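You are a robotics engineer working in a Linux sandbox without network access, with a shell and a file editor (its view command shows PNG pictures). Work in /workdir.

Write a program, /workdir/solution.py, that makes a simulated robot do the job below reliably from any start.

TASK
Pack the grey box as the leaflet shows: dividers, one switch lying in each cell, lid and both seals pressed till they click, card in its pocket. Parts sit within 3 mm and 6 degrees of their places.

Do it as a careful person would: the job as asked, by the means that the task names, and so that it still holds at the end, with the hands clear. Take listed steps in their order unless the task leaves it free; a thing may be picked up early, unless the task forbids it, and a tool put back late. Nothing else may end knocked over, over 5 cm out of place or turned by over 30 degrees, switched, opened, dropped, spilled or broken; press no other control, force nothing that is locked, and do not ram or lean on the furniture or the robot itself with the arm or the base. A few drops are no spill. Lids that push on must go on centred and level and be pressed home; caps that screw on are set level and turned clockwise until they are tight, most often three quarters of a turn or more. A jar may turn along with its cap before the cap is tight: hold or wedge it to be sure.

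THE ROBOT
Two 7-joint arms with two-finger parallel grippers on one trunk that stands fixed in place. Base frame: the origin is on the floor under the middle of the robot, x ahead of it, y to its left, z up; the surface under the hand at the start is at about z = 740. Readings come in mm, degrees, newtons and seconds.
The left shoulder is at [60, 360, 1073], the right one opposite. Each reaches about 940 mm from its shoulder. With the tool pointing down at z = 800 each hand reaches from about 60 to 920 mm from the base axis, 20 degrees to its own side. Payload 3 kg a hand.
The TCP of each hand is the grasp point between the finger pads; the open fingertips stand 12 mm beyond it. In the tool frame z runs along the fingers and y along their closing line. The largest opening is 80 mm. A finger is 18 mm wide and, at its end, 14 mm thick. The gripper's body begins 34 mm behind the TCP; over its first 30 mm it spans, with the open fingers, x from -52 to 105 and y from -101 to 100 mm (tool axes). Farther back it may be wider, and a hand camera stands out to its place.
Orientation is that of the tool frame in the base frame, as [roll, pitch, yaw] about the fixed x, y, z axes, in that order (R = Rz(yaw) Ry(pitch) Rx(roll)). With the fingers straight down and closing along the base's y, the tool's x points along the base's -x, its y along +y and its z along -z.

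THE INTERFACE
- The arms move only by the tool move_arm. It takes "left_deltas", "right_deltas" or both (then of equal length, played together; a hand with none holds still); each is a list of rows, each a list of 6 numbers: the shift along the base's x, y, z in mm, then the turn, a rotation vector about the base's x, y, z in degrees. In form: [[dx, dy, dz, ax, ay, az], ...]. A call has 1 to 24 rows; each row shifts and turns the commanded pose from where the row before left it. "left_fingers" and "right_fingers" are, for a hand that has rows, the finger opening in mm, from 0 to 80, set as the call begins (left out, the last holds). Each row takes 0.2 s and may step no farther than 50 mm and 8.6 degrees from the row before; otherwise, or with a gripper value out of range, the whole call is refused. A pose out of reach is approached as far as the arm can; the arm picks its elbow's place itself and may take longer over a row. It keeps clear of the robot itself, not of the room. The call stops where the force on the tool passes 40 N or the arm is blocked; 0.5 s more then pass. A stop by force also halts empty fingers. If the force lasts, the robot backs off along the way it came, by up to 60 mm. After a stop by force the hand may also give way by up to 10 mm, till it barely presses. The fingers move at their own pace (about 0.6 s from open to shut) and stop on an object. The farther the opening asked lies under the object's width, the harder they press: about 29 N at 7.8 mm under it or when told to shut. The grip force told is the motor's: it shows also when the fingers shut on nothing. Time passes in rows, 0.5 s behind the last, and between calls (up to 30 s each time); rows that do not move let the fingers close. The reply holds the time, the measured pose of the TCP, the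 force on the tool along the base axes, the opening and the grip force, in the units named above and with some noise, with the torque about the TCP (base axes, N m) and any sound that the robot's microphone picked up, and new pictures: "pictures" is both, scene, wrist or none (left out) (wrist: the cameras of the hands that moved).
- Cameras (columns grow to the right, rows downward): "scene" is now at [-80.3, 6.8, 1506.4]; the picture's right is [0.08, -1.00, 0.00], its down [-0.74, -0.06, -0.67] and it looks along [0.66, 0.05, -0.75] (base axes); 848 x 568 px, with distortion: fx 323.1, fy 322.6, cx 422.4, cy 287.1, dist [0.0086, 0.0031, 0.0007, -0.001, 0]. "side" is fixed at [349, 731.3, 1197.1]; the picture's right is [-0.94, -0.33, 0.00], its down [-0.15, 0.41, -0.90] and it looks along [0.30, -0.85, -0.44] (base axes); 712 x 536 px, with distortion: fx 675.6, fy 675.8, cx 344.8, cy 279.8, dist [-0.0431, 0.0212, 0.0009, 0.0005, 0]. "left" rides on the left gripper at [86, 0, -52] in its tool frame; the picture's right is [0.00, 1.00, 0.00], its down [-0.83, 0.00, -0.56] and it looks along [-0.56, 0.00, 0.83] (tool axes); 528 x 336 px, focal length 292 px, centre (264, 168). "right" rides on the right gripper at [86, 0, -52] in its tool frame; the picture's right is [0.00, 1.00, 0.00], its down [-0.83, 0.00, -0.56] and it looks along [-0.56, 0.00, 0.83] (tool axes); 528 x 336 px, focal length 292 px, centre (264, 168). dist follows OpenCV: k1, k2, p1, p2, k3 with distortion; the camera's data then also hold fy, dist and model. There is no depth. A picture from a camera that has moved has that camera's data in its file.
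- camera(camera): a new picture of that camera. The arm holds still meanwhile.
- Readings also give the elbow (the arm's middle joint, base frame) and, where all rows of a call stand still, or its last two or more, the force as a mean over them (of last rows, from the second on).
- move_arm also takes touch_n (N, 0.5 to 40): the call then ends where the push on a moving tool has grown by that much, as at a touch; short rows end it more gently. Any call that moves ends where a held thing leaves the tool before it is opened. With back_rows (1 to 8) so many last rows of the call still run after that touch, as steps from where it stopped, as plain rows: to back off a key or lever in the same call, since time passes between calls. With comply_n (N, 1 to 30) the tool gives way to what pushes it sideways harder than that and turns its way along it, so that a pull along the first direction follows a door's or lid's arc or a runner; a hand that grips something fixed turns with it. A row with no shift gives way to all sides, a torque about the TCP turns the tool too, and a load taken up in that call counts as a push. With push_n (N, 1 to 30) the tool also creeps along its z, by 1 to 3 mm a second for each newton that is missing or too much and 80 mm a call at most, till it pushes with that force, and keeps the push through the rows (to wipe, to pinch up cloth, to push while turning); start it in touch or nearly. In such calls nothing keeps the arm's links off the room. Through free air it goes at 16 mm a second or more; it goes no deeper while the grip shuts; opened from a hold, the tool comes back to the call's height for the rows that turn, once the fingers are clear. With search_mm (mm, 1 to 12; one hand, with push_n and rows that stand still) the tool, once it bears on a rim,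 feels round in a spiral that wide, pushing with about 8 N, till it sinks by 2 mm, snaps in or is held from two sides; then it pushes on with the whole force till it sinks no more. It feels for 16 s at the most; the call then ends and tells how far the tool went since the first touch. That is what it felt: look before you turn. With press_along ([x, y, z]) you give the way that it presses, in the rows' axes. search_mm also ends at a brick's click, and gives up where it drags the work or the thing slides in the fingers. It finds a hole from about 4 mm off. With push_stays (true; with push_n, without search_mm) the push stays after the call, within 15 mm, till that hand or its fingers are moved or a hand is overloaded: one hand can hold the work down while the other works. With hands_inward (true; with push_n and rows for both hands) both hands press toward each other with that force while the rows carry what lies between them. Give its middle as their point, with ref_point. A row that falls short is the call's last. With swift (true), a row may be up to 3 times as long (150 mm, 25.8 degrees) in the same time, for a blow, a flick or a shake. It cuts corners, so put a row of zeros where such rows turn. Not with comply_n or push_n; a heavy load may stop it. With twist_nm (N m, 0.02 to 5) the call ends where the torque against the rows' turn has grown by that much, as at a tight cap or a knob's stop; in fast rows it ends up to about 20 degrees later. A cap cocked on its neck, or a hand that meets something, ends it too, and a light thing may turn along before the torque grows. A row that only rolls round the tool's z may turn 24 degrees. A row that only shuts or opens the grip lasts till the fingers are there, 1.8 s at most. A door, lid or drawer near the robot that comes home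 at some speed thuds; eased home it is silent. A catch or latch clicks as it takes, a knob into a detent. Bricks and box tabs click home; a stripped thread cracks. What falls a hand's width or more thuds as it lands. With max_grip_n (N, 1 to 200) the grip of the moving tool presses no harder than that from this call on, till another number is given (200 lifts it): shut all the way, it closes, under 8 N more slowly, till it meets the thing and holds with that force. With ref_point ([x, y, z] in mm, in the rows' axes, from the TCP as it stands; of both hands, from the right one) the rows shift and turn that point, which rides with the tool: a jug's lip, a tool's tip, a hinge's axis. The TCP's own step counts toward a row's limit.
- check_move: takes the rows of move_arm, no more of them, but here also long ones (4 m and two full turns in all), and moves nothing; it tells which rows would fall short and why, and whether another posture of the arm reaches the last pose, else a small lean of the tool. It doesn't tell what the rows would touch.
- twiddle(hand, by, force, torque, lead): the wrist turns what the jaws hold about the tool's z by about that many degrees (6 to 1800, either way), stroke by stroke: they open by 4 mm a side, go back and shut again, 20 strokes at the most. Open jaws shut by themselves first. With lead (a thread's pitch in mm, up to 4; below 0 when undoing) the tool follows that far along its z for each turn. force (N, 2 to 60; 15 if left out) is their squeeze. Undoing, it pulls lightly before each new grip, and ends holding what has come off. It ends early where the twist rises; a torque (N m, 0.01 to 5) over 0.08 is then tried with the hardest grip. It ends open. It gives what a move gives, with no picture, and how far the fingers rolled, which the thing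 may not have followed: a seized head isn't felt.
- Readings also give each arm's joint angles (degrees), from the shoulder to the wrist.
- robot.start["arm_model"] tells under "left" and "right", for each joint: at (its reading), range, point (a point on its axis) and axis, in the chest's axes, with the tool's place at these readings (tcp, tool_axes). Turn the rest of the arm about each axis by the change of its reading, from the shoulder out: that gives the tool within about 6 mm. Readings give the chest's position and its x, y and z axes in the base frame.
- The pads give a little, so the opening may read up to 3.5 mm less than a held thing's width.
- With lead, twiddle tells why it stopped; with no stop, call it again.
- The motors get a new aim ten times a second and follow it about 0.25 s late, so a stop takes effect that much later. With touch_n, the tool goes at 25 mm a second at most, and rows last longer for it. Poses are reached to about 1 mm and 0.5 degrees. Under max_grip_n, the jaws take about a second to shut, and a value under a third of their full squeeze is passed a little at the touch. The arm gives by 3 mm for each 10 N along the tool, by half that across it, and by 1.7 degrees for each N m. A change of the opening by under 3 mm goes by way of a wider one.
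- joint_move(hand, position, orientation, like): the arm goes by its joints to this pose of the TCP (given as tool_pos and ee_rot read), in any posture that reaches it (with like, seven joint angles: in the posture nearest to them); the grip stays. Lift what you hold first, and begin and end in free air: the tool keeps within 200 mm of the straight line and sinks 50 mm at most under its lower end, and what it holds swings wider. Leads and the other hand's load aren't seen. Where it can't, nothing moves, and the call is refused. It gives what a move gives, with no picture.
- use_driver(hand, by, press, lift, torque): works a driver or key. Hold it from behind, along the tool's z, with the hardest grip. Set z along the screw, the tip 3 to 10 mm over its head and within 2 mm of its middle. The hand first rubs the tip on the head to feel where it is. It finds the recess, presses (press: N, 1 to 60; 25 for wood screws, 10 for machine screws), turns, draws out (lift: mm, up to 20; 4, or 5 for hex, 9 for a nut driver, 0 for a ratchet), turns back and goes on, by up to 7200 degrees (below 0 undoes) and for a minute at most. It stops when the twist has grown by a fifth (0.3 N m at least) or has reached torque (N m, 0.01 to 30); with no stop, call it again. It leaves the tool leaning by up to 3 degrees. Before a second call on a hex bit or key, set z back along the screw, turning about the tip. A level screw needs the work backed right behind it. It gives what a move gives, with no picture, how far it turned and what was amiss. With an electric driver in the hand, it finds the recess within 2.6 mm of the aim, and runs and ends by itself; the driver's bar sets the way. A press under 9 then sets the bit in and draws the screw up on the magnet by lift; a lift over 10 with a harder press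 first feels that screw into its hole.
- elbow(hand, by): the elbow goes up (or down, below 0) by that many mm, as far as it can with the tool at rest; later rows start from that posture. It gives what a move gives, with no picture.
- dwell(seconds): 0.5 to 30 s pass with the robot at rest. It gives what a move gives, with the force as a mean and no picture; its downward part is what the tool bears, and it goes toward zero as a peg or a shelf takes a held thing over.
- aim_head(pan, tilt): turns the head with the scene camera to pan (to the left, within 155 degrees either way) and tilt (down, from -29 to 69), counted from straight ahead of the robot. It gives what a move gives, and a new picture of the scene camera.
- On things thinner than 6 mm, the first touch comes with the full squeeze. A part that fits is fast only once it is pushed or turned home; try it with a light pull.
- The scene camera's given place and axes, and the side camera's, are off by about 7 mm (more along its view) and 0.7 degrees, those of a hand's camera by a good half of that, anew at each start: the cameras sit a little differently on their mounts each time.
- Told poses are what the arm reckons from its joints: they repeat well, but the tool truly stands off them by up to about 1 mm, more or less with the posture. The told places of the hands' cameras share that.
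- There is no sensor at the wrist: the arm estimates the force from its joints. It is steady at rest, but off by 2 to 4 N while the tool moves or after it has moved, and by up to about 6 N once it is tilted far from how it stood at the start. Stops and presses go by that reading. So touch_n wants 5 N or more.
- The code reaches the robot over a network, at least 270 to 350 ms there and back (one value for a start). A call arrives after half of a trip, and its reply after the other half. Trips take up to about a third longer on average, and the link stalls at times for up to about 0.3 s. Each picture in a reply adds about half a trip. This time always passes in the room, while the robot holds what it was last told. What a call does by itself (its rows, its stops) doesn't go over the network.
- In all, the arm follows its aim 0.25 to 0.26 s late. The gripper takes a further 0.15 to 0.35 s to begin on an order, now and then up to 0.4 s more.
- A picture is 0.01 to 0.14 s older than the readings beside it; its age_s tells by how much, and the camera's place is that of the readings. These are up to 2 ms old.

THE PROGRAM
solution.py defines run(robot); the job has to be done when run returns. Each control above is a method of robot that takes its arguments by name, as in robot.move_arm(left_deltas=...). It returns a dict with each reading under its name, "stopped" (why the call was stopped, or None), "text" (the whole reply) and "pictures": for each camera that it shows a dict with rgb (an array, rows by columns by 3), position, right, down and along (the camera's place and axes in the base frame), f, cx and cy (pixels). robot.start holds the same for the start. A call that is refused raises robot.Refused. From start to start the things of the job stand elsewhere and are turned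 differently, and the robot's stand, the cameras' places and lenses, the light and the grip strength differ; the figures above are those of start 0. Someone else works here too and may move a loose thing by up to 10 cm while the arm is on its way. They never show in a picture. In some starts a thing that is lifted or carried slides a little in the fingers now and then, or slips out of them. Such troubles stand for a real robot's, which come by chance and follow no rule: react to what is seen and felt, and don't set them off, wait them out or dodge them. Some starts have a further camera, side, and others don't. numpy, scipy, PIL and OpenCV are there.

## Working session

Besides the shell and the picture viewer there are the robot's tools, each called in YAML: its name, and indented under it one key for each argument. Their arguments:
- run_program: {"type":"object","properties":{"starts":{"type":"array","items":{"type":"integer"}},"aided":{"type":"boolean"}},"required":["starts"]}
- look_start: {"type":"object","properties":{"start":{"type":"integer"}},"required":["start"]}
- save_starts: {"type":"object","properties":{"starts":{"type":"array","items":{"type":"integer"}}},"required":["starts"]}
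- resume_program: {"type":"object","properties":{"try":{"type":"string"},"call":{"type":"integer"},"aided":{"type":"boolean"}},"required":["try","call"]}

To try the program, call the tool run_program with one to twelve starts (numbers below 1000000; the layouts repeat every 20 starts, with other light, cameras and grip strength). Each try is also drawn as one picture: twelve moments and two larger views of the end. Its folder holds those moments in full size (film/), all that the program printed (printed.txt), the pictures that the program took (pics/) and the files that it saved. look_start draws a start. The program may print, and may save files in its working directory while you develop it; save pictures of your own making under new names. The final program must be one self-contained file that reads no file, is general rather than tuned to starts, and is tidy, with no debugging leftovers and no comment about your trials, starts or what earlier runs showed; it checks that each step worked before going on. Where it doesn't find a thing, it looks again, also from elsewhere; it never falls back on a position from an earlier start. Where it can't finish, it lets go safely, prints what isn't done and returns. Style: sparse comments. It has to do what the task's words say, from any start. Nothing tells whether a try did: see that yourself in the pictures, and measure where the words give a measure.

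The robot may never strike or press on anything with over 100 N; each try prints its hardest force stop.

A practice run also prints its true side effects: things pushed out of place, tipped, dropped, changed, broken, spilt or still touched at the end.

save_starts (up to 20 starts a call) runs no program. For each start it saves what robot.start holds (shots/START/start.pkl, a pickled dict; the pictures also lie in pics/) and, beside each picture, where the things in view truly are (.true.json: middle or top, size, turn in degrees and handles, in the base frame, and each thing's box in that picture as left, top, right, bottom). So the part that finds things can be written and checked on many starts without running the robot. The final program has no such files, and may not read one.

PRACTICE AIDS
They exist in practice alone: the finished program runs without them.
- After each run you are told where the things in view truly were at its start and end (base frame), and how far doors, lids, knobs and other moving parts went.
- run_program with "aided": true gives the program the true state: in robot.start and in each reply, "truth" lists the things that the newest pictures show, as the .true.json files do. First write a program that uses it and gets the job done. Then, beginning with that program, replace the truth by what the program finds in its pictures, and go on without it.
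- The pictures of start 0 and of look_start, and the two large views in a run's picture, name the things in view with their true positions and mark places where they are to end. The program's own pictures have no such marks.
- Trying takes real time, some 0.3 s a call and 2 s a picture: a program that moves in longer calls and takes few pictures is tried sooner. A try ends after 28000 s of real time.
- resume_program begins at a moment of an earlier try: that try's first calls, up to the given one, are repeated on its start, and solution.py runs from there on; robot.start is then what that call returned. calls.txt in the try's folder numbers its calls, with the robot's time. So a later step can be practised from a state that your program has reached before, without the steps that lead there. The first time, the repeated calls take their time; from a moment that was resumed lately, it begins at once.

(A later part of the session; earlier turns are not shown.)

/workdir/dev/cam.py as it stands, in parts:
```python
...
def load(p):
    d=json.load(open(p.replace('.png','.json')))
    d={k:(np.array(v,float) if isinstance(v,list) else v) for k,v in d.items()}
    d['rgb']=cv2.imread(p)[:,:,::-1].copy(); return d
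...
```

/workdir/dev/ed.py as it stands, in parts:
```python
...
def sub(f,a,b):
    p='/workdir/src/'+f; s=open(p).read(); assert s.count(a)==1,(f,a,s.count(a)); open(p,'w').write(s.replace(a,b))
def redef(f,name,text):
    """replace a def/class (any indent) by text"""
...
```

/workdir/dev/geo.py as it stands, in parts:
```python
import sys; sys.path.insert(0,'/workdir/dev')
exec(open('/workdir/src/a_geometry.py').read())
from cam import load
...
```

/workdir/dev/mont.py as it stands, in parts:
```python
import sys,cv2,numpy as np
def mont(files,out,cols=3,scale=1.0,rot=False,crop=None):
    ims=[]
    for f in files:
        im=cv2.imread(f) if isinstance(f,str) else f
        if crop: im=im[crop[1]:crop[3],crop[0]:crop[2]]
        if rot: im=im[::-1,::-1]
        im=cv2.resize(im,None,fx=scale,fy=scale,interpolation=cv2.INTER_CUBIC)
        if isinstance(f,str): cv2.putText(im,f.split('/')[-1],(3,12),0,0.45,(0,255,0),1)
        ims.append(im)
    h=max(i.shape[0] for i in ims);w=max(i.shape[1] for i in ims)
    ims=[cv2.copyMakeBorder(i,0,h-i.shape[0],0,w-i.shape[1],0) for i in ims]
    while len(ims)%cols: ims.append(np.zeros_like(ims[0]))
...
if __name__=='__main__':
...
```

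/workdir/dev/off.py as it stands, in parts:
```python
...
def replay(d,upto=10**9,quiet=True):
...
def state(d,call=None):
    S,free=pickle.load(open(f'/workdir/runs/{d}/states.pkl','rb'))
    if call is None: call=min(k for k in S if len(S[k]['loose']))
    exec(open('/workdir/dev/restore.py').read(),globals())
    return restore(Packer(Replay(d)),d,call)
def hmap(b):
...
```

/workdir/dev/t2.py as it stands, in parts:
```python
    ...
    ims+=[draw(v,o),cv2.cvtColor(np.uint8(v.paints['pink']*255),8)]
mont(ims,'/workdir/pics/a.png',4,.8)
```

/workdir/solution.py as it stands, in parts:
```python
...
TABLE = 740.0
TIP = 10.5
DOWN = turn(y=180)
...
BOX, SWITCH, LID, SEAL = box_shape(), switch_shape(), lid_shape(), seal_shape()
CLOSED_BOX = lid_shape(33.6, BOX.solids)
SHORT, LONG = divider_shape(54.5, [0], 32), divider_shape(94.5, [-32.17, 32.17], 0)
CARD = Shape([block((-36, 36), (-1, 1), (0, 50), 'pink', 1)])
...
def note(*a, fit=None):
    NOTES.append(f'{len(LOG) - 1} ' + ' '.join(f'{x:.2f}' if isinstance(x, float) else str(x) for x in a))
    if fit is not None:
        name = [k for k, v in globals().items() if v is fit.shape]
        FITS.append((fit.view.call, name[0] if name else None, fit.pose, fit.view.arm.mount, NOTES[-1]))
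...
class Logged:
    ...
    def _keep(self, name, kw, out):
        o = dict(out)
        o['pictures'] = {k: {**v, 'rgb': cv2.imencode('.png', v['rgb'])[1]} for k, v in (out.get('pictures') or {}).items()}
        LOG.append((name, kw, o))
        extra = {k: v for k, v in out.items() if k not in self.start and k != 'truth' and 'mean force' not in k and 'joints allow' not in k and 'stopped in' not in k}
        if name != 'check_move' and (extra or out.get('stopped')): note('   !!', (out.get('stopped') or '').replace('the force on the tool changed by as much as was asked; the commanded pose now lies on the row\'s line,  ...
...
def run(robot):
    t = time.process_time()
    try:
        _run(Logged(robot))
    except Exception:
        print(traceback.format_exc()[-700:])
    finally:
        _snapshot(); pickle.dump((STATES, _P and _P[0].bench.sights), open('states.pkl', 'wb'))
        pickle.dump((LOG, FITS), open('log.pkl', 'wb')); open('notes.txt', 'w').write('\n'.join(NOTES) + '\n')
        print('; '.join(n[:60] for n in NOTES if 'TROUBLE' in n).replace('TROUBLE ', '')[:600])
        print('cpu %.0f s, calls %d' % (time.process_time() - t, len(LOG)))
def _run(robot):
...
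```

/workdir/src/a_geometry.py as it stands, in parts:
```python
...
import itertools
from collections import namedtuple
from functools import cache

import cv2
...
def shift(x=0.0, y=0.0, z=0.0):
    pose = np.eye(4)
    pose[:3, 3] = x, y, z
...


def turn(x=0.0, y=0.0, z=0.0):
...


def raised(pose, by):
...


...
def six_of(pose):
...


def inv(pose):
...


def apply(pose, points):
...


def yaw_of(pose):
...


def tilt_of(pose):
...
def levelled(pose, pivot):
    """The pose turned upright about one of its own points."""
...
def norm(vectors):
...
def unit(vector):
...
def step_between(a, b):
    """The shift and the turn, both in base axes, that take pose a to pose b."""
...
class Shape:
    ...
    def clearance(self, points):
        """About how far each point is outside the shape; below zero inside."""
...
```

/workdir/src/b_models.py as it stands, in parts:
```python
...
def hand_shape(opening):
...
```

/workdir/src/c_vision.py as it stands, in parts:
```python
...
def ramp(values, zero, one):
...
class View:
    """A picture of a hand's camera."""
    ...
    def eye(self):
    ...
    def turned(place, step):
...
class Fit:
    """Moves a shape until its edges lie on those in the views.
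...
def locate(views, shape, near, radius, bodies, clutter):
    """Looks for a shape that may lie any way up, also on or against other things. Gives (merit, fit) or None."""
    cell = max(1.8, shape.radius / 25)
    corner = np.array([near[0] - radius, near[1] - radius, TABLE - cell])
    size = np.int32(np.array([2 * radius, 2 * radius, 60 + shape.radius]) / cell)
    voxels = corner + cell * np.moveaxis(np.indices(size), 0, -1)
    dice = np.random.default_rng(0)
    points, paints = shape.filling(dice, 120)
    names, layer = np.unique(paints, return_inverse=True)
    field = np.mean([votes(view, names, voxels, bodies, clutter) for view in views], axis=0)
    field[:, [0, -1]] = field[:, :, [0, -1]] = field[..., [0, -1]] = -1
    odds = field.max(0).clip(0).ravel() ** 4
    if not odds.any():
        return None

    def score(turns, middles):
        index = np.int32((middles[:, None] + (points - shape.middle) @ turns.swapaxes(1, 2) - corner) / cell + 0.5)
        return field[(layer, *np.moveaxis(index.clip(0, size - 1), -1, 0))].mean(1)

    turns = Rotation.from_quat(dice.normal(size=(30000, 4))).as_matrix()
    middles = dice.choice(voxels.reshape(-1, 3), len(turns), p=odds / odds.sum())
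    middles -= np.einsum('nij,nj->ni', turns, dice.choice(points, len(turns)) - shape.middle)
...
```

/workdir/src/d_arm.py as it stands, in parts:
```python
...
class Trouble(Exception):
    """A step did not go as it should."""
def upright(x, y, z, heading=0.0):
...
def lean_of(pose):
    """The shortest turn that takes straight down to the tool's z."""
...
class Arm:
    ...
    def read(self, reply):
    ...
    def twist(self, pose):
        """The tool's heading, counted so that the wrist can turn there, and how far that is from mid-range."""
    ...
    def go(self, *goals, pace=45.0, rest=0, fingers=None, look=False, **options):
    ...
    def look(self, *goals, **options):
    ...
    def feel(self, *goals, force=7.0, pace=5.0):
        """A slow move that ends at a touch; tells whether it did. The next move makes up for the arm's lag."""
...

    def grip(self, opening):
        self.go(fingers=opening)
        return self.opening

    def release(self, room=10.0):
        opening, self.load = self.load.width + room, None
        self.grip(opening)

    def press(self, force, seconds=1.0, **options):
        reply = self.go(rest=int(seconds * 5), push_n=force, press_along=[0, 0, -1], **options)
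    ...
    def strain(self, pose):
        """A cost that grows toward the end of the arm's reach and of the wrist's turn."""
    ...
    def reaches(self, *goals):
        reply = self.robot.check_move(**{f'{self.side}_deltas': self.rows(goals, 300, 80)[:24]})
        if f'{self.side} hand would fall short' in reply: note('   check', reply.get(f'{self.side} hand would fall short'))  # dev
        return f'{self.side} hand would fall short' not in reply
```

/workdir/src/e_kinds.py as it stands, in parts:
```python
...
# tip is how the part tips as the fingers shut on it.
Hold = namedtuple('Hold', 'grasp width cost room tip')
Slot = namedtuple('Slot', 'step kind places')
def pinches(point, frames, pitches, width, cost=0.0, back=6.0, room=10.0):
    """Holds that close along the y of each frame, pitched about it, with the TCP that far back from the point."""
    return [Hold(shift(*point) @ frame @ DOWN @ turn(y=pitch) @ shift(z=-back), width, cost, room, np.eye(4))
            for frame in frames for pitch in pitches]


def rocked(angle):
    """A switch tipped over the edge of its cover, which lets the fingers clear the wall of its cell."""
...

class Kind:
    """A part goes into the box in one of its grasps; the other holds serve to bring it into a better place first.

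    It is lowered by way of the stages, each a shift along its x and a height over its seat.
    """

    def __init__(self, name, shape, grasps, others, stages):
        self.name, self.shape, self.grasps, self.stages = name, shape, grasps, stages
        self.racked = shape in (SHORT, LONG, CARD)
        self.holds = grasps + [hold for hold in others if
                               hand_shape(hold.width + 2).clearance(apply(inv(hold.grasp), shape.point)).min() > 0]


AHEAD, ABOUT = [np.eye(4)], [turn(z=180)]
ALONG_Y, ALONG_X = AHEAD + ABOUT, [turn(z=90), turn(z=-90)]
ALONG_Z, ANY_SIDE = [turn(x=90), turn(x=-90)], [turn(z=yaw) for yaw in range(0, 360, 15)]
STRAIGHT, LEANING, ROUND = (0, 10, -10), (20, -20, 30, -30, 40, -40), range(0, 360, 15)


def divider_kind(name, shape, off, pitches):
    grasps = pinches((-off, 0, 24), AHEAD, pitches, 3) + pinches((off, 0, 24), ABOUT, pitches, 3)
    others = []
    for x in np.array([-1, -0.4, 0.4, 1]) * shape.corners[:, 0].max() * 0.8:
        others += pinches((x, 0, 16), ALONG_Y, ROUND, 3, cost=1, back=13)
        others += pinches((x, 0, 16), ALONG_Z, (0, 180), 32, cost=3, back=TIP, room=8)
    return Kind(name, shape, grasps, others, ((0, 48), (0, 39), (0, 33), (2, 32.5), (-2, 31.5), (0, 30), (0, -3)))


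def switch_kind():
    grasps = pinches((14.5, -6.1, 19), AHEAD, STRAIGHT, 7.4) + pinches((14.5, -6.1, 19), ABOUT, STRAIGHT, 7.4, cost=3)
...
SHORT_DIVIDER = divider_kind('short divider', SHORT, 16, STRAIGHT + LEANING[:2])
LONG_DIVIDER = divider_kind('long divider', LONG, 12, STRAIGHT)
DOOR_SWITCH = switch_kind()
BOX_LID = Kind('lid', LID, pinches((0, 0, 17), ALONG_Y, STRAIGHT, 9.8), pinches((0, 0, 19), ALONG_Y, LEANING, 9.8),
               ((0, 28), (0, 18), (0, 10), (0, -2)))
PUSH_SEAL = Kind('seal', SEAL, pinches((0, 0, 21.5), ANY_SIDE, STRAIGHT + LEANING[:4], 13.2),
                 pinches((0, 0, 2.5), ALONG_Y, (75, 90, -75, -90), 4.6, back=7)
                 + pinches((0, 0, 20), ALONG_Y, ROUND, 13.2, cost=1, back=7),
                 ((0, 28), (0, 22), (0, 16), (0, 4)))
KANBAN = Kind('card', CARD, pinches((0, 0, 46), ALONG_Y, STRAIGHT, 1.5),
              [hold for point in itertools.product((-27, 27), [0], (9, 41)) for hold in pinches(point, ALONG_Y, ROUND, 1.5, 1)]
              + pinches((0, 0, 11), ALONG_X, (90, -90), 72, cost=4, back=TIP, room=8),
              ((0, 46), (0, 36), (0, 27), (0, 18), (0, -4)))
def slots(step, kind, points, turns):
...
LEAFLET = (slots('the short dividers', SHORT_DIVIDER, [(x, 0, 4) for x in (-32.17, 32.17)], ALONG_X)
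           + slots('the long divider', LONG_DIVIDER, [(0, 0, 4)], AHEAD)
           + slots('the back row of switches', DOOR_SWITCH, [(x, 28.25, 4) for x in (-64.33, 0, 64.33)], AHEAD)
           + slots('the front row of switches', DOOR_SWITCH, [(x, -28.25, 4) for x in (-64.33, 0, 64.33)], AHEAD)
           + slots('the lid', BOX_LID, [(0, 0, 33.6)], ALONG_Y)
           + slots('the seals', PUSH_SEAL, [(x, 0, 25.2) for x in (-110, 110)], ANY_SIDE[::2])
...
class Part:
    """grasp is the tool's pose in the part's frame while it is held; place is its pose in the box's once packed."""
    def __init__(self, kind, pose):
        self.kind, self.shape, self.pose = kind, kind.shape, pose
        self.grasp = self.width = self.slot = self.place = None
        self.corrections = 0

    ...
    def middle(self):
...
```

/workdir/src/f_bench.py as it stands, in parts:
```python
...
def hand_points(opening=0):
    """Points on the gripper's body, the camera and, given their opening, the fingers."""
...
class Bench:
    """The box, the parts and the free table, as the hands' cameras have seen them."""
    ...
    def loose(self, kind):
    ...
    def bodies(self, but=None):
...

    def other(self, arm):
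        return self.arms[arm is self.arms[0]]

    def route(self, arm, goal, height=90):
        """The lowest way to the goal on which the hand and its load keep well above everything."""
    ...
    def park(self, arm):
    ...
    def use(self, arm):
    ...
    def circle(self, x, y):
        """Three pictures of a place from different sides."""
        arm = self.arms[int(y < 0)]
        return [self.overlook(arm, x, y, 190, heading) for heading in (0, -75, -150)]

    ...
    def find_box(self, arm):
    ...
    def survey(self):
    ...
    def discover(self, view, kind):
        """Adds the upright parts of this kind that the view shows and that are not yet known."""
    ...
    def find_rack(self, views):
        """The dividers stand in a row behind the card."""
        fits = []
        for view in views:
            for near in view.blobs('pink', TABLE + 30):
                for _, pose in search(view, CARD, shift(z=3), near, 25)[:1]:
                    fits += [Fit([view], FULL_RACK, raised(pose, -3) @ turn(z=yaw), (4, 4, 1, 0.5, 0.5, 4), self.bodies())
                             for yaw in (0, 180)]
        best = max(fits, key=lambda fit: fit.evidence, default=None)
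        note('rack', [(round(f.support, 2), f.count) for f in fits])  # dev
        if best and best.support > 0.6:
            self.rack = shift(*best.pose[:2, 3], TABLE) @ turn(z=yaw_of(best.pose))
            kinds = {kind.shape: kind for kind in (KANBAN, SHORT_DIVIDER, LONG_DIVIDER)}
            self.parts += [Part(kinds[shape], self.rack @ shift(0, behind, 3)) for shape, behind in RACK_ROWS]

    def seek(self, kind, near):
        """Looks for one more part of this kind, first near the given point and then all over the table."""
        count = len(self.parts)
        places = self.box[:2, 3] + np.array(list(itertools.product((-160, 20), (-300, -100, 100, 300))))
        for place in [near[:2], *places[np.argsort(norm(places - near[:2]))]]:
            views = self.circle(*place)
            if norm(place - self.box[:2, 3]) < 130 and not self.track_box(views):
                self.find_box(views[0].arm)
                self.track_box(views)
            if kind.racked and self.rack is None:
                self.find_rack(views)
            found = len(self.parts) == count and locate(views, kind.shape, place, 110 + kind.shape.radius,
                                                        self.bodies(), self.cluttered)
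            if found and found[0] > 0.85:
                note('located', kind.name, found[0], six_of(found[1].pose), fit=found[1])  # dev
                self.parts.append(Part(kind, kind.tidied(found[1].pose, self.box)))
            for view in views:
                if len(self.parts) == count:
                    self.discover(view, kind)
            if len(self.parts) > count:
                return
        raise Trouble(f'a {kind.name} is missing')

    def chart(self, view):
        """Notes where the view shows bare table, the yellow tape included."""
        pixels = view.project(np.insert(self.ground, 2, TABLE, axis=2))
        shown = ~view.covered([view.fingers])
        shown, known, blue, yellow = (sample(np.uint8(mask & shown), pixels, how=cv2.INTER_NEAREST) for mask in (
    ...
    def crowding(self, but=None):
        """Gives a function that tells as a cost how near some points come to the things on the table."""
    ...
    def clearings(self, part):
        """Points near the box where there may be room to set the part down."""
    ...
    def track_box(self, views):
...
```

```bash
cd /workdir && cat > src/g_plan.py <<'EOF'


# ---------------------------------------------------------------- choosing a hand, a hold and a way

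# goal is where the part is brought: a place in the box, or else a pose. hold is the other hand's in a handover.
Move = namedtuple('Move', 'cost how goal hold', defaults=[None])
Plan = namedtuple('Plan', 'cost arm hold move', defaults=[None])
AWKWARD, DETOUR, HANDOVER, SHUFFLE = 12, 2, 15, 45


def cheapest(options):
    return sorted((option for option in options if option.cost < np.inf), key=lambda option: option.cost)


def gap_between(first, second):
    """How near two hands come to each other as they reach for the same part and leave it."""
    gaps = []
    for a, b in ((first, second), (second, first)):
        swept = np.vstack([hand_points(b.width + b.room) - (0, 0, back) for back in (0, 15, 45)])
        gaps.append(hand_shape(a.width).clearance(apply(inv(a.grasp) @ b.grasp, swept)).min())
    return min(gaps)


class Planner:
    """Weighs the ways to bring a part to a slot: straight, by way of the table, or by way of the other hand."""

    def __init__(self, bench, part, slot, crowding):
        self.bench, self.part, self.kind, self.slot, self.crowding = bench, part, part.kind, slot, crowding
        self.known_stops = {}

    def effort(self, arm, tool, opening=0):
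        cost = arm.strain(tool) + (180 - tilt_of(tool)) / 12
        return cost if cost == np.inf else cost + self.crowding(apply(tool, hand_points(opening)))

    def taking(self, arm, hold, pose):
        return hold.cost + self.effort(arm, pose @ hold.tip @ hold.grasp, hold.width + hold.room)

    def takings(self, holds):
        return cheapest(Plan(self.taking(arm, hold, self.part.pose) + 2 * self.part.tried.count(id(hold)), arm, hold)
                        for hold in holds for arm in self.bench.arms)

    def packings(self, arm, hold):
        return cheapest(Move(self.effort(arm, self.bench.box @ place @ hold.grasp), 'pack', place)
                        for place in self.slot.places)

    @cached_property
    def stopovers(self):
        """Upright poses on the table, each with the cost of packing the part from there."""
        lasts = [plan for arm in self.bench.arms for plan in cheapest(
            Plan(move.cost + hold.cost, arm, hold, move) for hold in self.kind.grasps for move in self.packings(arm, hold))[:2]]
        stops = []
        for (x, y), yaw in itertools.product(self.bench.clearings(self.part), range(0, 360, 30)):
            pose = shift(x, y, TABLE) @ turn(z=yaw + yaw_of(self.bench.box))
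            cost = min((last.move.cost + self.taking(last.arm, last.hold, pose) for last in lasts), default=np.inf)
            cost += self.crowding(apply(raised(pose, 2), self.kind.footprint)) + norm((x, y) - self.part.middle[:2]) / 300
            stops.append(Move(cost + DETOUR, 'set down', pose))
        return [stop for stop in cheapest(stops) if stop.cost < 40]

    def stops(self, arm, hold):
        key = arm, hold.grasp.tobytes()
        if key not in self.known_stops:
            best = []
            for stop in self.stopovers if self.kind.stands and tilt_of(hold.grasp) > 128 else ():
                if best and stop.cost + 1 > best[0].cost:
                    break
                effort = self.effort(arm, stop.goal @ hold.grasp, hold.width + 10)
                best = cheapest(best + [stop._replace(cost=stop.cost + effort)])[:1]
            self.known_stops[key] = best
        return self.known_stops[key]

    def meeting(self, arm, hold, second):
        """The cost and the pose at which both hands reach the part, each from its own side."""
        mine, theirs = hold.grasp[:3, 2], second.grasp[:3, 2]
        way = np.eye(4)
        way[:3, :3] = Rotation.align_vectors([(0, 0, -1), (0, -arm.sign, 0)], [
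            unit(mine + theirs - 0.1 * hold.grasp[:3, 0]), unit(mine - theirs)])[0].as_matrix()
        poses = [shift(x, 0, TABLE + 160) @ turn(z=yaw) @ way @ shift(*-self.part.shape.middle)
                 for x in (500, 580) for yaw in (0, 20, -20, 40, -40, 60, -60)]
        costs = [self.effort(arm, pose @ hold.grasp) + self.effort(self.bench.other(arm), pose @ second.grasp) for pose in poses]
        return min(costs), poses[np.argmin(costs)]

    def handovers(self, arm, hold):
        taker, moves = self.bench.other(arm), []
        for second in self.kind.holds:
            if tilt_of(second.grasp) < 128 or second.room < 10 or hold.grasp[:3, 2] @ second.grasp[:3, 2] > 0.3:
                continue
            gap = gap_between(hold, second)
            if gap > 3:
                cost, pose = self.meeting(arm, hold, second)
                cost += HANDOVER + second.cost + 10 * ramp(gap, 12, 3)
                ends = self.packings(taker, second) if self.kind.fits(second.grasp) else self.stops(taker, second)
                moves += [Move(cost + end.cost, 'hand over', pose, second) for end in ends[:1]]
        return moves

    def shuffles(self, arm, hold):
        """Ways to lay the part, tilted as it is, where there is more room."""
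        part = self.part
        centred = shift(*-part.middle[:2], -apply(part.pose, part.shape.corners)[:, 2].min()) @ part.pose
        poses = [shift(x, y, TABLE) @ turn(z=yaw) @ centred for x, y in self.bench.clearings(part) for yaw in range(0, 360, 45)]
        return [Move(SHUFFLE + self.effort(arm, raised(pose, 4) @ hold.grasp, 80)
                     + 2 * self.crowding(apply(raised(pose, 2), part.shape.point)), 'set down', pose) for pose in poses]

    def moves(self, arm, hold, may_pack):
        """What a hand can do with the part in this hold, cheapest first."""
        moves = self.packings(arm, hold) if may_pack and self.kind.fits(hold.grasp) else []
        yield from (move for move in moves if move.cost < AWKWARD)
        moves = [move for move in moves if move.cost >= AWKWARD] + self.stops(arm, hold) + self.shuffles(arm, hold)
        yield from cheapest(moves + (self.handovers(arm, hold) if may_pack else []))[:12]

    @cached_property
    def direct(self):
        return cheapest(plan._replace(cost=plan.cost + move.cost, move=move) for plan in self.takings(self.kind.grasps)
                        for move in self.packings(plan.arm, plan.hold)[:1])

    def plans(self):
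        """Ways to take the part, cheapest first, each with the move that would follow."""
        yield from (plan for plan in self.direct[:6] if plan.cost < AWKWARD)
        plans = [plan for plan in self.direct if plan.cost >= AWKWARD]
        for rank, plan in enumerate(self.takings(self.kind.holds)[:40]):
            moves = (self.stops(plan.arm, plan.hold) + (self.shuffles(plan.arm, plan.hold) if rank < 2 else [])
                     + (self.handovers(plan.arm, plan.hold) if rank < 12 and tilt_of(self.part.pose) > 20 else []))
            plans += [plan._replace(cost=plan.cost + move.cost, move=move) for move in cheapest(moves)[:1]]
        yield from cheapest(plans)[:20]
EOF
git mv src/g_task.py src/h_task.py 2>/dev/null || mv src/g_task.py src/h_task.py
cat > src/h_task.py <<'EOF'


# ---------------------------------------------------------------- the job

class Packer:
    def __init__(self, robot):
        self.arms = [Arm(robot, 'left'), Arm(robot, 'right')]
        self.bench = Bench(self.arms)
        self.part = self.slot = None
        self.audited = False

    def todo(self):
        return [slot for slot in LEAFLET if not any(part.slot is slot for part in self.bench.parts)]

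    def work(self):
        self.bench.survey()
        tries, trouble = Counter(), Trouble('a part does not stay in its place')
        while self.todo():
            kind = self.todo()[0].kind
            tries[len(self.todo())] += 1
            if max(tries.values()) > 24:
                raise trouble
            if not self.bench.loose(kind):
                self.bench.seek(kind, self.bench.box[:2, 3])
            try:
                if self.part:
                    self.recover()
                elif kind is BOX_LID and not self.audited:
                    self.audit()
                else:
                    self.advance()
            except Trouble as latest:
                trouble = latest
                note('TROUBLE', trouble)  # dev

    def choose(self):
        """The planner for the easiest of the parts that are due, once all of their kind are shared out to slots."""
        bench, due = self.bench, self.todo()[0]
        parts = bench.loose(due.kind)
        crowdings = [bench.crowding(part) for part in parts]
        planners = np.array([[Planner(bench, part, slot, crowding) for part, crowding in zip(parts, crowdings)]
                             for slot in self.todo()[:len(parts)] if slot.kind is due.kind])
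        costs = np.array([[min([plan.cost for plan in p.direct] + [AWKWARD + 5]) for p in row] for row in planners])
        pairs = [pair for pair in zip(*linear_sum_assignment(costs)) if planners[pair].slot.step == due.step]
        strays = [planner for planner in planners[0] if bench.over_box(planner.part)]
        return strays[0] if strays else planners[min(pairs, key=lambda pair: costs[pair])]

    def advance(self):
        """Packs one part of the leaflet's present step, or brings it into a better place."""
        planner = self.choose()
        part, self.part, self.slot, self.audited = planner.part, planner.part, planner.slot, False
        for plan in planner.plans():
            note('PLAN', part.kind.name, plan.move.how, plan.cost, plan.arm.side, six_of(part.pose)[[0, 1, 5]], six_of(plan.move.goal)[[0, 1, 5]], 'hold', plan.hold.width, yaw_of(plan.hold.grasp @ DOWN).round(), norm(lean_of(part.pose @ plan.hold.grasp)).round())  # dev
            self.bench.use(plan.arm)
            start, end = part.pose @ plan.hold.grasp, self.goal_of(plan.move) @ plan.hold.grasp
            if plan.arm.reaches(start @ shift(z=-70), start, raised(start, 60), raised(end, 60), end):
                self.pick(plan.arm, part, plan.hold)
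                self.bring(part)
                self.part = None
                return
        raise Trouble(f'a {part.kind.name} is out of reach')

    def goal_of(self, move):
        return self.bench.box @ move.goal if move.how == 'pack' else move.goal

    def bring(self, part, may_pack=True):
        """Goes on with a held part, as it now sits in the fingers, until the hands are empty."""
        for _ in range(6):
            arm = next((arm for arm in self.arms if arm.load), None)
            if not arm:
                return
            self.bench.use(arm)
            planner = Planner(self.bench, part, self.slot, self.bench.crowding(part))
            move = next((move for move in planner.moves(arm, Hold(part.grasp, part.width), may_pack)
                         if arm.reaches(*arm.way(self.goal_of(move) @ part.grasp, 90))), None)
            if not move:
                break
            note('MOVE', move.how, move.cost, arm.side, six_of(move.goal))  # dev
            {'pack': self.pack, 'set down': self.set_down, 'hand over': self.hand_over}[move.how](arm, part, move)
        raise Trouble(f'no way was found for a {part.kind.name}')

    def recover(self):
        self.bring(self.part, may_pack=False)
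        part, self.part = self.part, None
        self.find_again(part)

    def find_again(self, part):
        self.bench.parts.remove(part)
        found = self.bench.seek(part.kind, part.middle[:2])
        found.tried, found.corrections = part.tried, part.corrections
        self.admit(found)

    def admit(self, part):
        """Counts a part as packed if it lies well within the tolerance of a free place."""
        part.slot = None
        for slot in self.todo():
            for place in slot.places if slot.kind is part.kind and not part.kind.presses else ():
                off = step_between(*(pose @ shift(*part.shape.middle) for pose in (self.bench.box @ place, part.pose)))
                if norm(off) < 15: note('ADMIT', part.kind.name, six_of(inv(self.bench.box @ place) @ part.pose))  # dev
                if max(norm(off[:3] / (3, 3, 4)), norm(off[3:] / 6)) < min(0.75 + 0.1 * part.corrections, 1):
                    part.slot, part.place = slot, place
                    return
        part.corrections += self.bench.over_box(part)

    def audit(self):
        """A last look at the switches before the lid hides them."""
        bench = self.bench
        views = bench.circle(*bench.box[:2, 3])
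        if not bench.track_box(views):
            bench.find_box(views[0].arm)
            return
        self.audited = True
        for part in [part for part in bench.parts if part.slot and part.kind is DOOR_SWITCH]:
            if bench.track(views, part):
                self.admit(part)
            else:
                self.find_again(part)

    def pick(self, arm, part, hold):
        bench = self.bench
        lookout = part.pose @ hold.grasp @ shift(z=-70)
        if hold.width <= 3:
            lookout = min((upright(*part.middle + (0, 0, 85), arm.twist(lookout)[0] + aside) for aside in (70, -70)), key=arm.strain)
        view = arm.look(*bench.route(arm, raised(lookout, max(0, TABLE + 90 - lookout[2, 3]))), fingers=80)
        if bench.over_box(part):
            bench.track_box([view])
        if not bench.track([view], part):
            raise Trouble(f'a {part.kind.name} is not where it was')
        bench.chart(view)
        part.tried.append(id(hold))
        self.seize(arm, part, hold)
        part.tried.clear()
        arm.go(raised(arm.aim, 40 if bench.over_box(part) else 20), pace=7)

    def seize(self, arm, part, hold):
        tool = part.pose @ hold.tip @ hold.grasp
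        arm.go(tool @ shift(z=-70), tool @ shift(z=-45), fingers=hold.width + hold.room, rest=2)
        if not (arm.feel(tool @ shift(z=-15)) or arm.feel(tool)) or norm(step_between(tool, arm.pose)[:3]) < 2.5:
            if part.kind.racked and hold.width > 3:
                arm.feel(tool @ shift(z=6), force=5, pace=2)
            opening = arm.grip(0)
            note('   grip', opening, arm.force)  # dev
            if max(hold.width - 2.5, hold.width / 4) < opening < hold.width + 1.5:
                part.grasp, part.width, arm.load = inv(part.pose @ hold.tip) @ arm.pose, hold.width, part
                return
            arm.grip(max(opening + 4, hold.width + hold.room))
        arm.go(arm.aim @ shift(z=-70), pace=20)
        raise Trouble(f'the fingers missed a {part.kind.name}')

    def measure(self, view, part):
        """Finds how a part sits in the fingers, between which it may have slid or swung."""
        def fitted(pitch, spread):
            pads = view.tool @ shift(z=6)
            return Fit([view], part.shape, pads @ turn(y=pitch) @ shift(z=-6) @ inv(part.grasp), spread, frame=pads)

        fit = fitted(0, (1, 0.5, 0.3, 0.3, 1, 0.3))
        note('held', part.kind.name, fit.support, fit.count, fit.x, view.opening, fit=fit)  # dev
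        if part.width > 3:
            wide = max((fitted(pitch, (3, 0.5, 3, 0.3, 8, 0.3)) for pitch in (0, 15, -15, 30, -30)), key=lambda f: f.evidence)
            note('  wide', wide.support, wide.count, six_of(inv(fit.pose) @ wide.pose))  # dev
            if wide.support > fit.support + 0.1 and wide.evidence > fit.evidence:
                fit = wide
        part.pose, part.grasp = fit.pose, inv(fit.pose) @ view.tool

    def carry(self, arm, part, pose):
        view = arm.look(*self.bench.route(arm, pose @ part.grasp), pace=30)
        self.measure(view, part)
        return view

    def lower(self, arm, part, goal, stages):
        for aside, height in stages:
            if arm.feel(raised(goal @ shift(x=aside) @ part.grasp, height)):
                break

    def set_down(self, arm, part, move):
        self.carry(arm, part, raised(move.goal, 55))
        self.lower(arm, part, move.goal, ((0, 25), (0, 10), (0, -1.5)))
        if part.kind.racked and tilt_of(move.goal) < 1:
            arm.press(12)
        arm.release()
        arm.go(arm.aim @ shift(z=-45), pace=15)

    def hand_over(self, arm, part, move):
        self.carry(arm, part, move.goal)
        taker = self.bench.other(arm)
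        taker.go(*taker.way(part.pose @ move.hold.grasp @ shift(z=-150), 200))
        self.seize(taker, part, move.hold)
        arm.release()
        arm.go(arm.aim @ shift(z=-150), pace=25)

    def insert(self, arm, part, goal):
        """Lowers a part into its seat; tells whether it got there."""
        def gap():
            return (arm.pose - goal @ part.grasp)[2, 3]

        self.lower(arm, part, goal, part.kind.stages)
        note('   gap', gap())  # dev
        if part.kind.racked and gap() < 14 and (part.kind is not KANBAN or gap() > 2):
            arm.press(8 if part.kind is KANBAN else 12)
        if gap() < (7 if part.kind is PUSH_SEAL else 3):
            return True
        arm.go(raised(arm.aim, part.kind.stages[0][1] - gap()), pace=8)
        return False

    def snap(self, arm, part):
        """Presses on the top of a part with the shut fingers until it clicks."""
        top = part.pose[:3, 3] + (0, 0, part.shape.corners[:, 2].max())
        tool = shift(*top - arm.aim[:3, 3]) @ arm.aim @ shift(z=-TIP)
        arm.go(raised(tool, 10), fingers=0, rest=3)
        arm.clicked = False
        arm.feel(raised(tool, -6), force=6, pace=3)
        for force in part.kind.presses:
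            arm.press(force)
            if arm.clicked:
                break
        clicked = arm.clicked
        arm.go(raised(arm.aim, 35), pace=15)
        if not clicked:
            raise Trouble(f'a {part.kind.name} did not click')

    def pack(self, arm, part, move):
        bench, kind, place = self.bench, part.kind, move.goal
        seat = place @ shift(y=-0.2) @ rocked(6) if kind is DOOR_SWITCH else place
        for offset in ((0, 0), (0, 0), (0.9, 0.4), (-0.9, -0.4), (0.9, -0.4), (-0.9, 0.4)):
            view = self.carry(arm, part, shift(-110 * (kind is BOX_LID), 0, kind.stages[0][1]) @ bench.box @ seat)
            if not bench.track_box([view]):
                bench.find_box(arm)
                return
            if not kind.fits(part.grasp):
                return
            if kind is BOX_LID:
                arm.go(raised(bench.box @ seat @ part.grasp, kind.stages[0][1]), pace=30)
            if self.insert(arm, part, bench.box @ seat @ shift(*offset)):
                break
        else:
            raise Trouble(f'a {kind.name} does not go in')
        arm.release(3.2 if kind is DOOR_SWITCH else 8)
        arm.go(arm.aim @ shift(z=-16), pace=8)
        if kind.presses:
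            self.snap(arm, part)
        part.slot, part.place = self.slot, place
        if kind is BOX_LID:
            bench.shell = CLOSED_BOX
        arm.go(raised(arm.aim, 30), pace=15)
        view = arm.look(raised(bench.box @ place @ part.grasp, 90), fingers=80, rest=3)
        bench.track_box([view])
        note('DONE', kind.name)  # dev
        if not kind.presses:
            if not bench.track([view], part):
                part.slot = None
                raise Trouble(f'a {kind.name} did not stay in its place')
            self.admit(part)

    def finish(self):
        with suppress(Trouble):
            self.bring(self.part, may_pack=False)
        for arm in self.arms:
            with suppress(Trouble):
                if arm.load:
                    arm.feel(raised(arm.aim, arm.table - arm.aim[2, 3]))
                    arm.release()
                self.bench.park(arm)


def run(robot):
    packer = Packer(robot)
    try:
        packer.work()
    except (Trouble, robot.Refused) as trouble:
        steps = dict.fromkeys(slot.step for slot in packer.todo())
        print(f'Stopped: {trouble}. Not done: {", ".join(steps)}.')
    packer.finish()
EOF
cd dev && python3 - <<'EOF'
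from ed import *
sub('a_geometry.py','''from collections import namedtuple
from functools import cache
''','''from collections import Counter, namedtuple
from contextlib import suppress
from functools import cache, cached_property
''')
sub('e_kinds.py',"Hold = namedtuple('Hold', 'grasp width cost room tip')","Hold = namedtuple('Hold', 'grasp width cost room tip', defaults=[0.0, 10.0, np.eye(4)])")
sub('e_kinds.py',"width, cost, room, np.eye(4))","width, cost, room)")
redef('e_kinds.py','Kind','''
class Kind:
    """A part goes into the box in one of its grasps; the other holds serve to bring it into a better place first.

    It is lowered by way of the stages, each a shift along its x and a height over its seat.
    presses are the forces to try, if it has to click.
    """

    def __init__(self, name, shape, grasps, others, stages, presses=()):
        self.name, self.shape, self.grasps, self.stages, self.presses = name, shape, grasps, stages, presses
        self.racked, self.stands = shape in (SHORT, LONG, CARD), shape not in (SEAL, CARD)
        self.holds = grasps + [hold for hold in others if
                               hand_shape(hold.width + 2).clearance(apply(inv(hold.grasp), shape.point)).min() > 0]
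        ticks = [np.linspace(-half, half, int(half / 2) + 2) for half in shape.corners[:, :2].max(0)]
        self.footprint = np.array(list(itertools.product(*ticks, [0])))

    def fits(self, grasp):
        """Whether the part can go into the box as it is held."""
        steps = np.array([step_between(hold.grasp, grasp) for hold in self.grasps])
        return np.any((norm(steps[:, :3]) < 5) & (norm(steps[:, 3:]) < 5.5))

    def tidied(self, pose, box):
        """Of the poses that look alike, the one that suits the holds and places; upright if it nearly is."""
        if self.shape is SEAL:
            pose = pose @ turn(z=np.degrees(np.arctan2(pose[2, 1], pose[2, 0])))
        if self.racked:
            pose = max((pose @ way for way in ALONG_Y), key=lambda turned: turned[:3, 0] @ box[:3, 0])
        return levelled(pose, self.shape.middle) if tilt_of(pose) < 4 else pose
''')
sub('e_kinds.py',"((0, 28), (0, 18), (0, 10), (0, -2)))","((0, 28), (0, 18), (0, 10), (0, -2)), (30, 36))")
sub('e_kinds.py',"((0, 28), (0, 22), (0, 16), (0, 4)))","((0, 28), (0, 22), (0, 16), (0, 4)), (11, 18))")
sub('e_kinds.py',"ALONG_Y, (75, 90, -75, -90), 4.6","ALONG_Y, ROUND, 4.6")
sub('e_kinds.py',"pinches((0, 0, 17), ALONG_Y, STRAIGHT, 9.8), pinches((0, 0, 19), ALONG_Y, LEANING, 9.8),","pinches((0, 0, 17), ALONG_Y, STRAIGHT + LEANING[:2], 9.8),\n               pinches((0, 0, 19), ALONG_Y, LEANING[2:], 9.8),")
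sub('e_kinds.py',"self.corrections = 0","self.tried, self.corrections = [], 0")
redef('d_arm.py','grip','''
    def grip(self, opening):
        self.go(fingers=min(opening, 80))
        return self.opening
''')
redef('d_arm.py','release','''
    def release(self, room=10.0):
        self.load = None
        self.grip(self.opening + room)
''')
redef('d_arm.py','press','''
    def press(self, force):
        """Pushes down. Beyond the 30 N that can be asked for, the arm's give of 0.3 mm a newton makes up the rest."""
        self.go(rest=5, push_n=min(force, 30), press_along=[0, 0, -1])
        for _ in range(3 * (force > 30)):
            self.go(raised(self.aim, -np.clip(0.2 * (force - norm(self.force)), 0, 1)), rest=2)
        note('   press', self.pose[:3, 3], self.force, self.clicked)  # dev
''')
redef('f_bench.py','seek','''
    def seek(self, kind, near):
        """Finds one more part of this kind. Looks near the given point first and then all over the table."""
        count = len(self.loose(kind))
        places = self.box[:2, 3] + np.array(list(itertools.product((-160, 20), (-300, -100, 100, 300))))
        for place in [near, *places[np.argsort(norm(places - near))]]:
            views = self.circle(*place)
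            if norm(place - self.box[:2, 3]) < 130 and not self.track_box(views):
                self.find_box(views[0].arm)
                self.track_box(views)
            if kind.racked and self.rack is None:
                self.find_rack(views)
            merit, fit = locate(views, kind.shape, place, 110 + kind.shape.radius, self.bodies(), self.cluttered)
            if merit > 0.85 and len(self.loose(kind)) == count:
                note('located', kind.name, merit, six_of(fit.pose), fit=fit)  # dev
                self.parts.append(Part(kind, kind.tidied(fit.pose, self.box)))
            for view in views:
                if len(self.loose(kind)) == count:
                    self.discover(view, kind)
            for part in self.loose(kind)[count:]:
                around = norm(self.ground - part.middle[:2]) < kind.shape.radius + 30
                self.sights[around & (self.sights == self.TAKEN)] = self.UNSEEN
                for view in views:
                    self.chart(view)
                return part
        raise Trouble(f'a {kind.name} is missing')
''')
redef('f_bench.py','track','''
    def track(self, views, part):
        """Measures a part anew; tells whether it is still about where it was. A packed part may be hidden."""
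        pose = self.box @ part.place if part.slot else part.pose
        fit = Fit(views, part.shape, pose, (4, 4, 0.6, 0.3, 0.3, 3), self.bodies(part))
        note('track', part.kind.name, fit.support, fit.count, fit.x, fit=fit)  # dev
        part.pose = fit.pose if fit.support > 0.62 else pose
        return fit.support > 0.62 or bool(part.slot) and fit.count < 40
''')
sub('f_bench.py','''    def other(self, arm):''','''    def over_box(self, part):
        return bool(np.all(abs(apply(inv(self.box), part.middle)[:2]) < (105, 70)))

    def other(self, arm):''')
sub('c_vision.py','also on or against other things. Gives (merit, fit) or None."""','also on or against other things. Gives a merit and a fit."""')
sub('c_vision.py','''    if not odds.any():
        return None''','''    if not odds.any():
        return 0, None''')
sub('c_vision.py',"default=None)","default=(0, None))")
EOF
cat > logger.py <<'EOF'


# ---- development only
import pickle, time, traceback
np.set_printoptions(precision=2, suppress=True, linewidth=220)
LOG = []; FITS = []; NOTES = []
def note(*a, fit=None):
    NOTES.append(f'{len(LOG) - 1} ' + ' '.join(f'{x:.2f}' if isinstance(x, (float, np.floating)) else str(x) for x in a))
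    if fit is not None:
        name = [k for k, v in globals().items() if v is fit.shape]
        for view, _ in fit.sights: FITS.append((view.call, name[0] if name else None, fit.pose, view.arm.mount, NOTES[-1]))
_vinit = View.__init__
def _vi(self, arm, picture):
    _vinit(self, arm, picture); self.call = len(LOG) - 1
View.__init__ = _vi
STATES = {}; _P = []
_pinit = Packer.__init__
def _pi(self, robot): _pinit(self, robot); _P.append(self)
Packer.__init__ = _pi
def _name(x): return [k for k, v in globals().items() if v is x and k.isupper()][0]
def _index(L, x): return next((i for i, y in enumerate(L) if y is x), None)
def _snapshot():
    if _P:
        P = _P[0]; b = P.bench
        STATES[len(LOG) - 1] = dict(box=b.box, rack=b.rack, arms=[(a.mount, a.table, a.aim) for a in P.arms], loads=[_index(b.parts, a.load) for a in P.arms], shell=_name(b.shell), part=_index(b.parts, P.part), slot=_index(LEAFLET, P.slot),
            parts=[(_name(p.kind), _index(LEAFLET, p.slot), {k: v for k, v in vars(p).items() if k not in ('kind', 'shape', 'slot', 'tried')}) for p in b.parts])
class Logged:
    def __init__(self, robot):
        self._r = robot; self.start = robot.start; self.Refused = robot.Refused
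        self._keep('start', {}, robot.start)
    def _keep(self, name, kw, out):
        o = dict(out)
        o['pictures'] = {k: {**v, 'rgb': cv2.imencode('.png', v['rgb'])[1]} for k, v in (out.get('pictures') or {}).items()}
        LOG.append((name, kw, o))
        extra = {k: v for k, v in out.items() if (k not in self.start or k == 'heard') and k != 'truth' and 'mean force' not in k and 'joints allow' not in k and 'stopped in' not in k}
        if name != 'check_move' and (extra or out.get('stopped')): note('   !!', (out.get('stopped') or '').replace('the force on the tool changed by as much as was asked; the commanded pose now lies on the row\'s line, as far along as the tool got', 'touch'), extra or '')
    def __getattr__(self, name):
        def call(**kw):
            _snapshot()
            out = getattr(self._r, name)(**kw); self._keep(name, kw, out); return out
        return call
class _Enough(BaseException): pass
_run = _full_run = run
def run(robot):
    t = time.process_time()
    try:
        _run(Logged(robot))
    except _Enough:
        pass
    except Exception:
        print(traceback.format_exc()[-700:])
    finally:
        _snapshot(); pickle.dump((STATES, _P and cv2.imencode('.png', _P[0].bench.sights)[1]), open('states.pkl', 'wb'))
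        pickle.dump((LOG, FITS), open('log.pkl', 'wb')); open('notes.txt', 'w').write('\n'.join(NOTES) + '\n')
        print('; '.join(n[:60] for n in NOTES if 'TROUBLE' in n).replace('TROUBLE ', '')[:500])
        print('cpu %.0f s, calls %d' % (time.process_time() - t, len(LOG)))
EOF
cat > restore.py <<'EOF'


def restore(P, d, call):
    S, free = pickle.load(open(f'/workdir/runs/{d}/states.pkl', 'rb')); s = S[call]; b = P.bench; b.box = s['box']; b.rack = s.get('rack')
    b.sights = cv2.imdecode(free, 0) if free.shape != (620, 500) else cv2.resize(np.uint8(free), (1000, 1240), interpolation=cv2.INTER_NEAREST)
    for a, t in zip(P.arms, s['arms']): a.mount, a.table, a.aim = t
    def part(k, slot, v):
        p = Part(globals()[k], None); vars(p).update(v); p.slot = None if slot is None else LEAFLET[slot]; return p
    if 'parts' not in s:
        s['parts'] = [(k, None, v) for k, v in s['loose']] + [(k, [i for i, l in enumerate(LEAFLET) if norm(l.places[0][:3, 3] - v['place'][:3, 3]) < 1][0], v) for k, v in s['packed']]
        if s['shell'] == 'CLOSED_BOX': s['parts'].append(('BOX_LID', 9, dict(place=LEAFLET[9].places[0], pose=b.box @ LEAFLET[9].places[0])))
    b.parts = [part(*x) for x in s['parts']]; b.shell = globals()[s['shell']]
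    for a, i in zip(P.arms, s['loads']): a.load = None if i is None else b.parts[i]
    if any(a.load for a in P.arms) and 'part' in s: P.part, P.slot = b.parts[s['part']], LEAFLET[s['slot']]
    b.survey = lambda: None
    return P
def _run(robot): experiment(restore(Packer(robot), *RESUME))
EOF
sed -i "s/if len(S\[k\]\['loose'\]))/if len(S[k].get('loose',S[k].get('parts'))))/" off.py
cat > ../build.sh <<'EOF'
#!/bin/bash
# usage: build.sh [extra files...]   (no args: final, without dev lines and logger)
cd /workdir
if [ $# = 0 ]; then cat src/*.py | grep -v '# dev$' > solution.py; else cat src/*.py "$@" > solution.py; fi
python3 -c "import ast;ast.parse(open('solution.py').read())"; wc -l solution.py
EOF
cat > t3.py <<'EOF'
from off import *
for d in sys.argv[1:]:
    t=time.time(); P,V=replay(d,24); b=P.bench; print(d,time.time()-t,[(p.kind.name[:2]) for p in b.parts])
    for kind in (SHORT_DIVIDER,LONG_DIVIDER,DOOR_SWITCH,BOX_LID,PUSH_SEAL,KANBAN):
        for p in b.loose(kind):
            t=time.time(); pl=Planner(b,p,[s for s in LEAFLET if s.kind is kind][0],b.crowding(p)); q=next(pl.plans())
            print('  ',kind.name,round(q.cost,1),q.arm.side,q.move.how,round(time.time()-t,2))
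EOF
python3 t3.py 023_start1 023_start6
```

```text
023_start1 21.090080499649048 ['ca', 'sh', 'sh', 'lo', 'li', 'sw', 'se', 'se', 'sw', 'sw', 'sw', 'sw', 'sw']
   short divider 47.4 right set down 0.75
   short divider 2.3 right pack 0.02
   long divider 9.9 right pack 0.02
   switch 6.7 left pack 0.04
   switch 8.6 left pack 0.02
   switch 16.5 left set down 1.16
   switch 12.4 left set down 1.31
   switch 6.5 left pack 0.02
   switch 6.6 left pack 0.02
   lid 3.9 right pack 0.03
   seal 3.3 left pack 0.41
   seal 3.4 right pack 0.23
   card 3.7 right pack 0.03
023_start6 18.84463334083557 ['ca', 'sh', 'sh', 'lo', 'sw', 'sw', 'li', 'sw', 'sw', 'se', 'se', 'sw', 'sw']
   short divider 47.3 right set down 0.73
   short divider 2.2 right pack 0.02
   long divider 9.9 right pack 0.02
   switch 9.6 left set down 0.98
   switch 4.7 left pack 0.02
   switch 2.2 left pack 0.02
   switch 2.2 left pack 0.02
   switch 5.1 left pack 0.02
   switch 17.9 left set down 0.88
   lid 3.6 left pack 0.02
   seal 2.1 right pack 0.41
   seal 2.1 right pack 0.24
   card 3.7 right pack 0.02
```

```bash
cd /workdir/dev && cat > t4.py <<'EOF'
from off import *
P,V=replay(sys.argv[1],24); b=P.bench
cv2.imwrite('/workdir/pics/a.png',hmap(b)[150:850,150:1100])
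p=b.loose(SHORT_DIVIDER)[0]; pl=Planner(b,p,LEAFLET[0],b.crowding(p))
print([round(t.cost,1) for t in pl.takings(p.kind.grasps)]); print([round(t.cost,1) for t in pl.direct])
EOF
python3 t4.py 023_start1
```

```text
[np.float64(1.7), np.float64(2.1), np.float64(2.5), np.float64(2.6), np.float64(2.9), np.float64(3.0), np.float64(6.3), np.float64(6.7), np.float64(7.8), np.float64(10.3)]
[np.float64(82.8), np.float64(83.3), np.float64(89.1), np.float64(89.6), np.float64(94.2), np.float64(94.6), np.float64(99.6), np.float64(100.0), np.float64(110.8), np.float64(113.3)]
```

```bash
cd /workdir && ./build.sh dev/logger.py
```

```text
1523 solution.py
```

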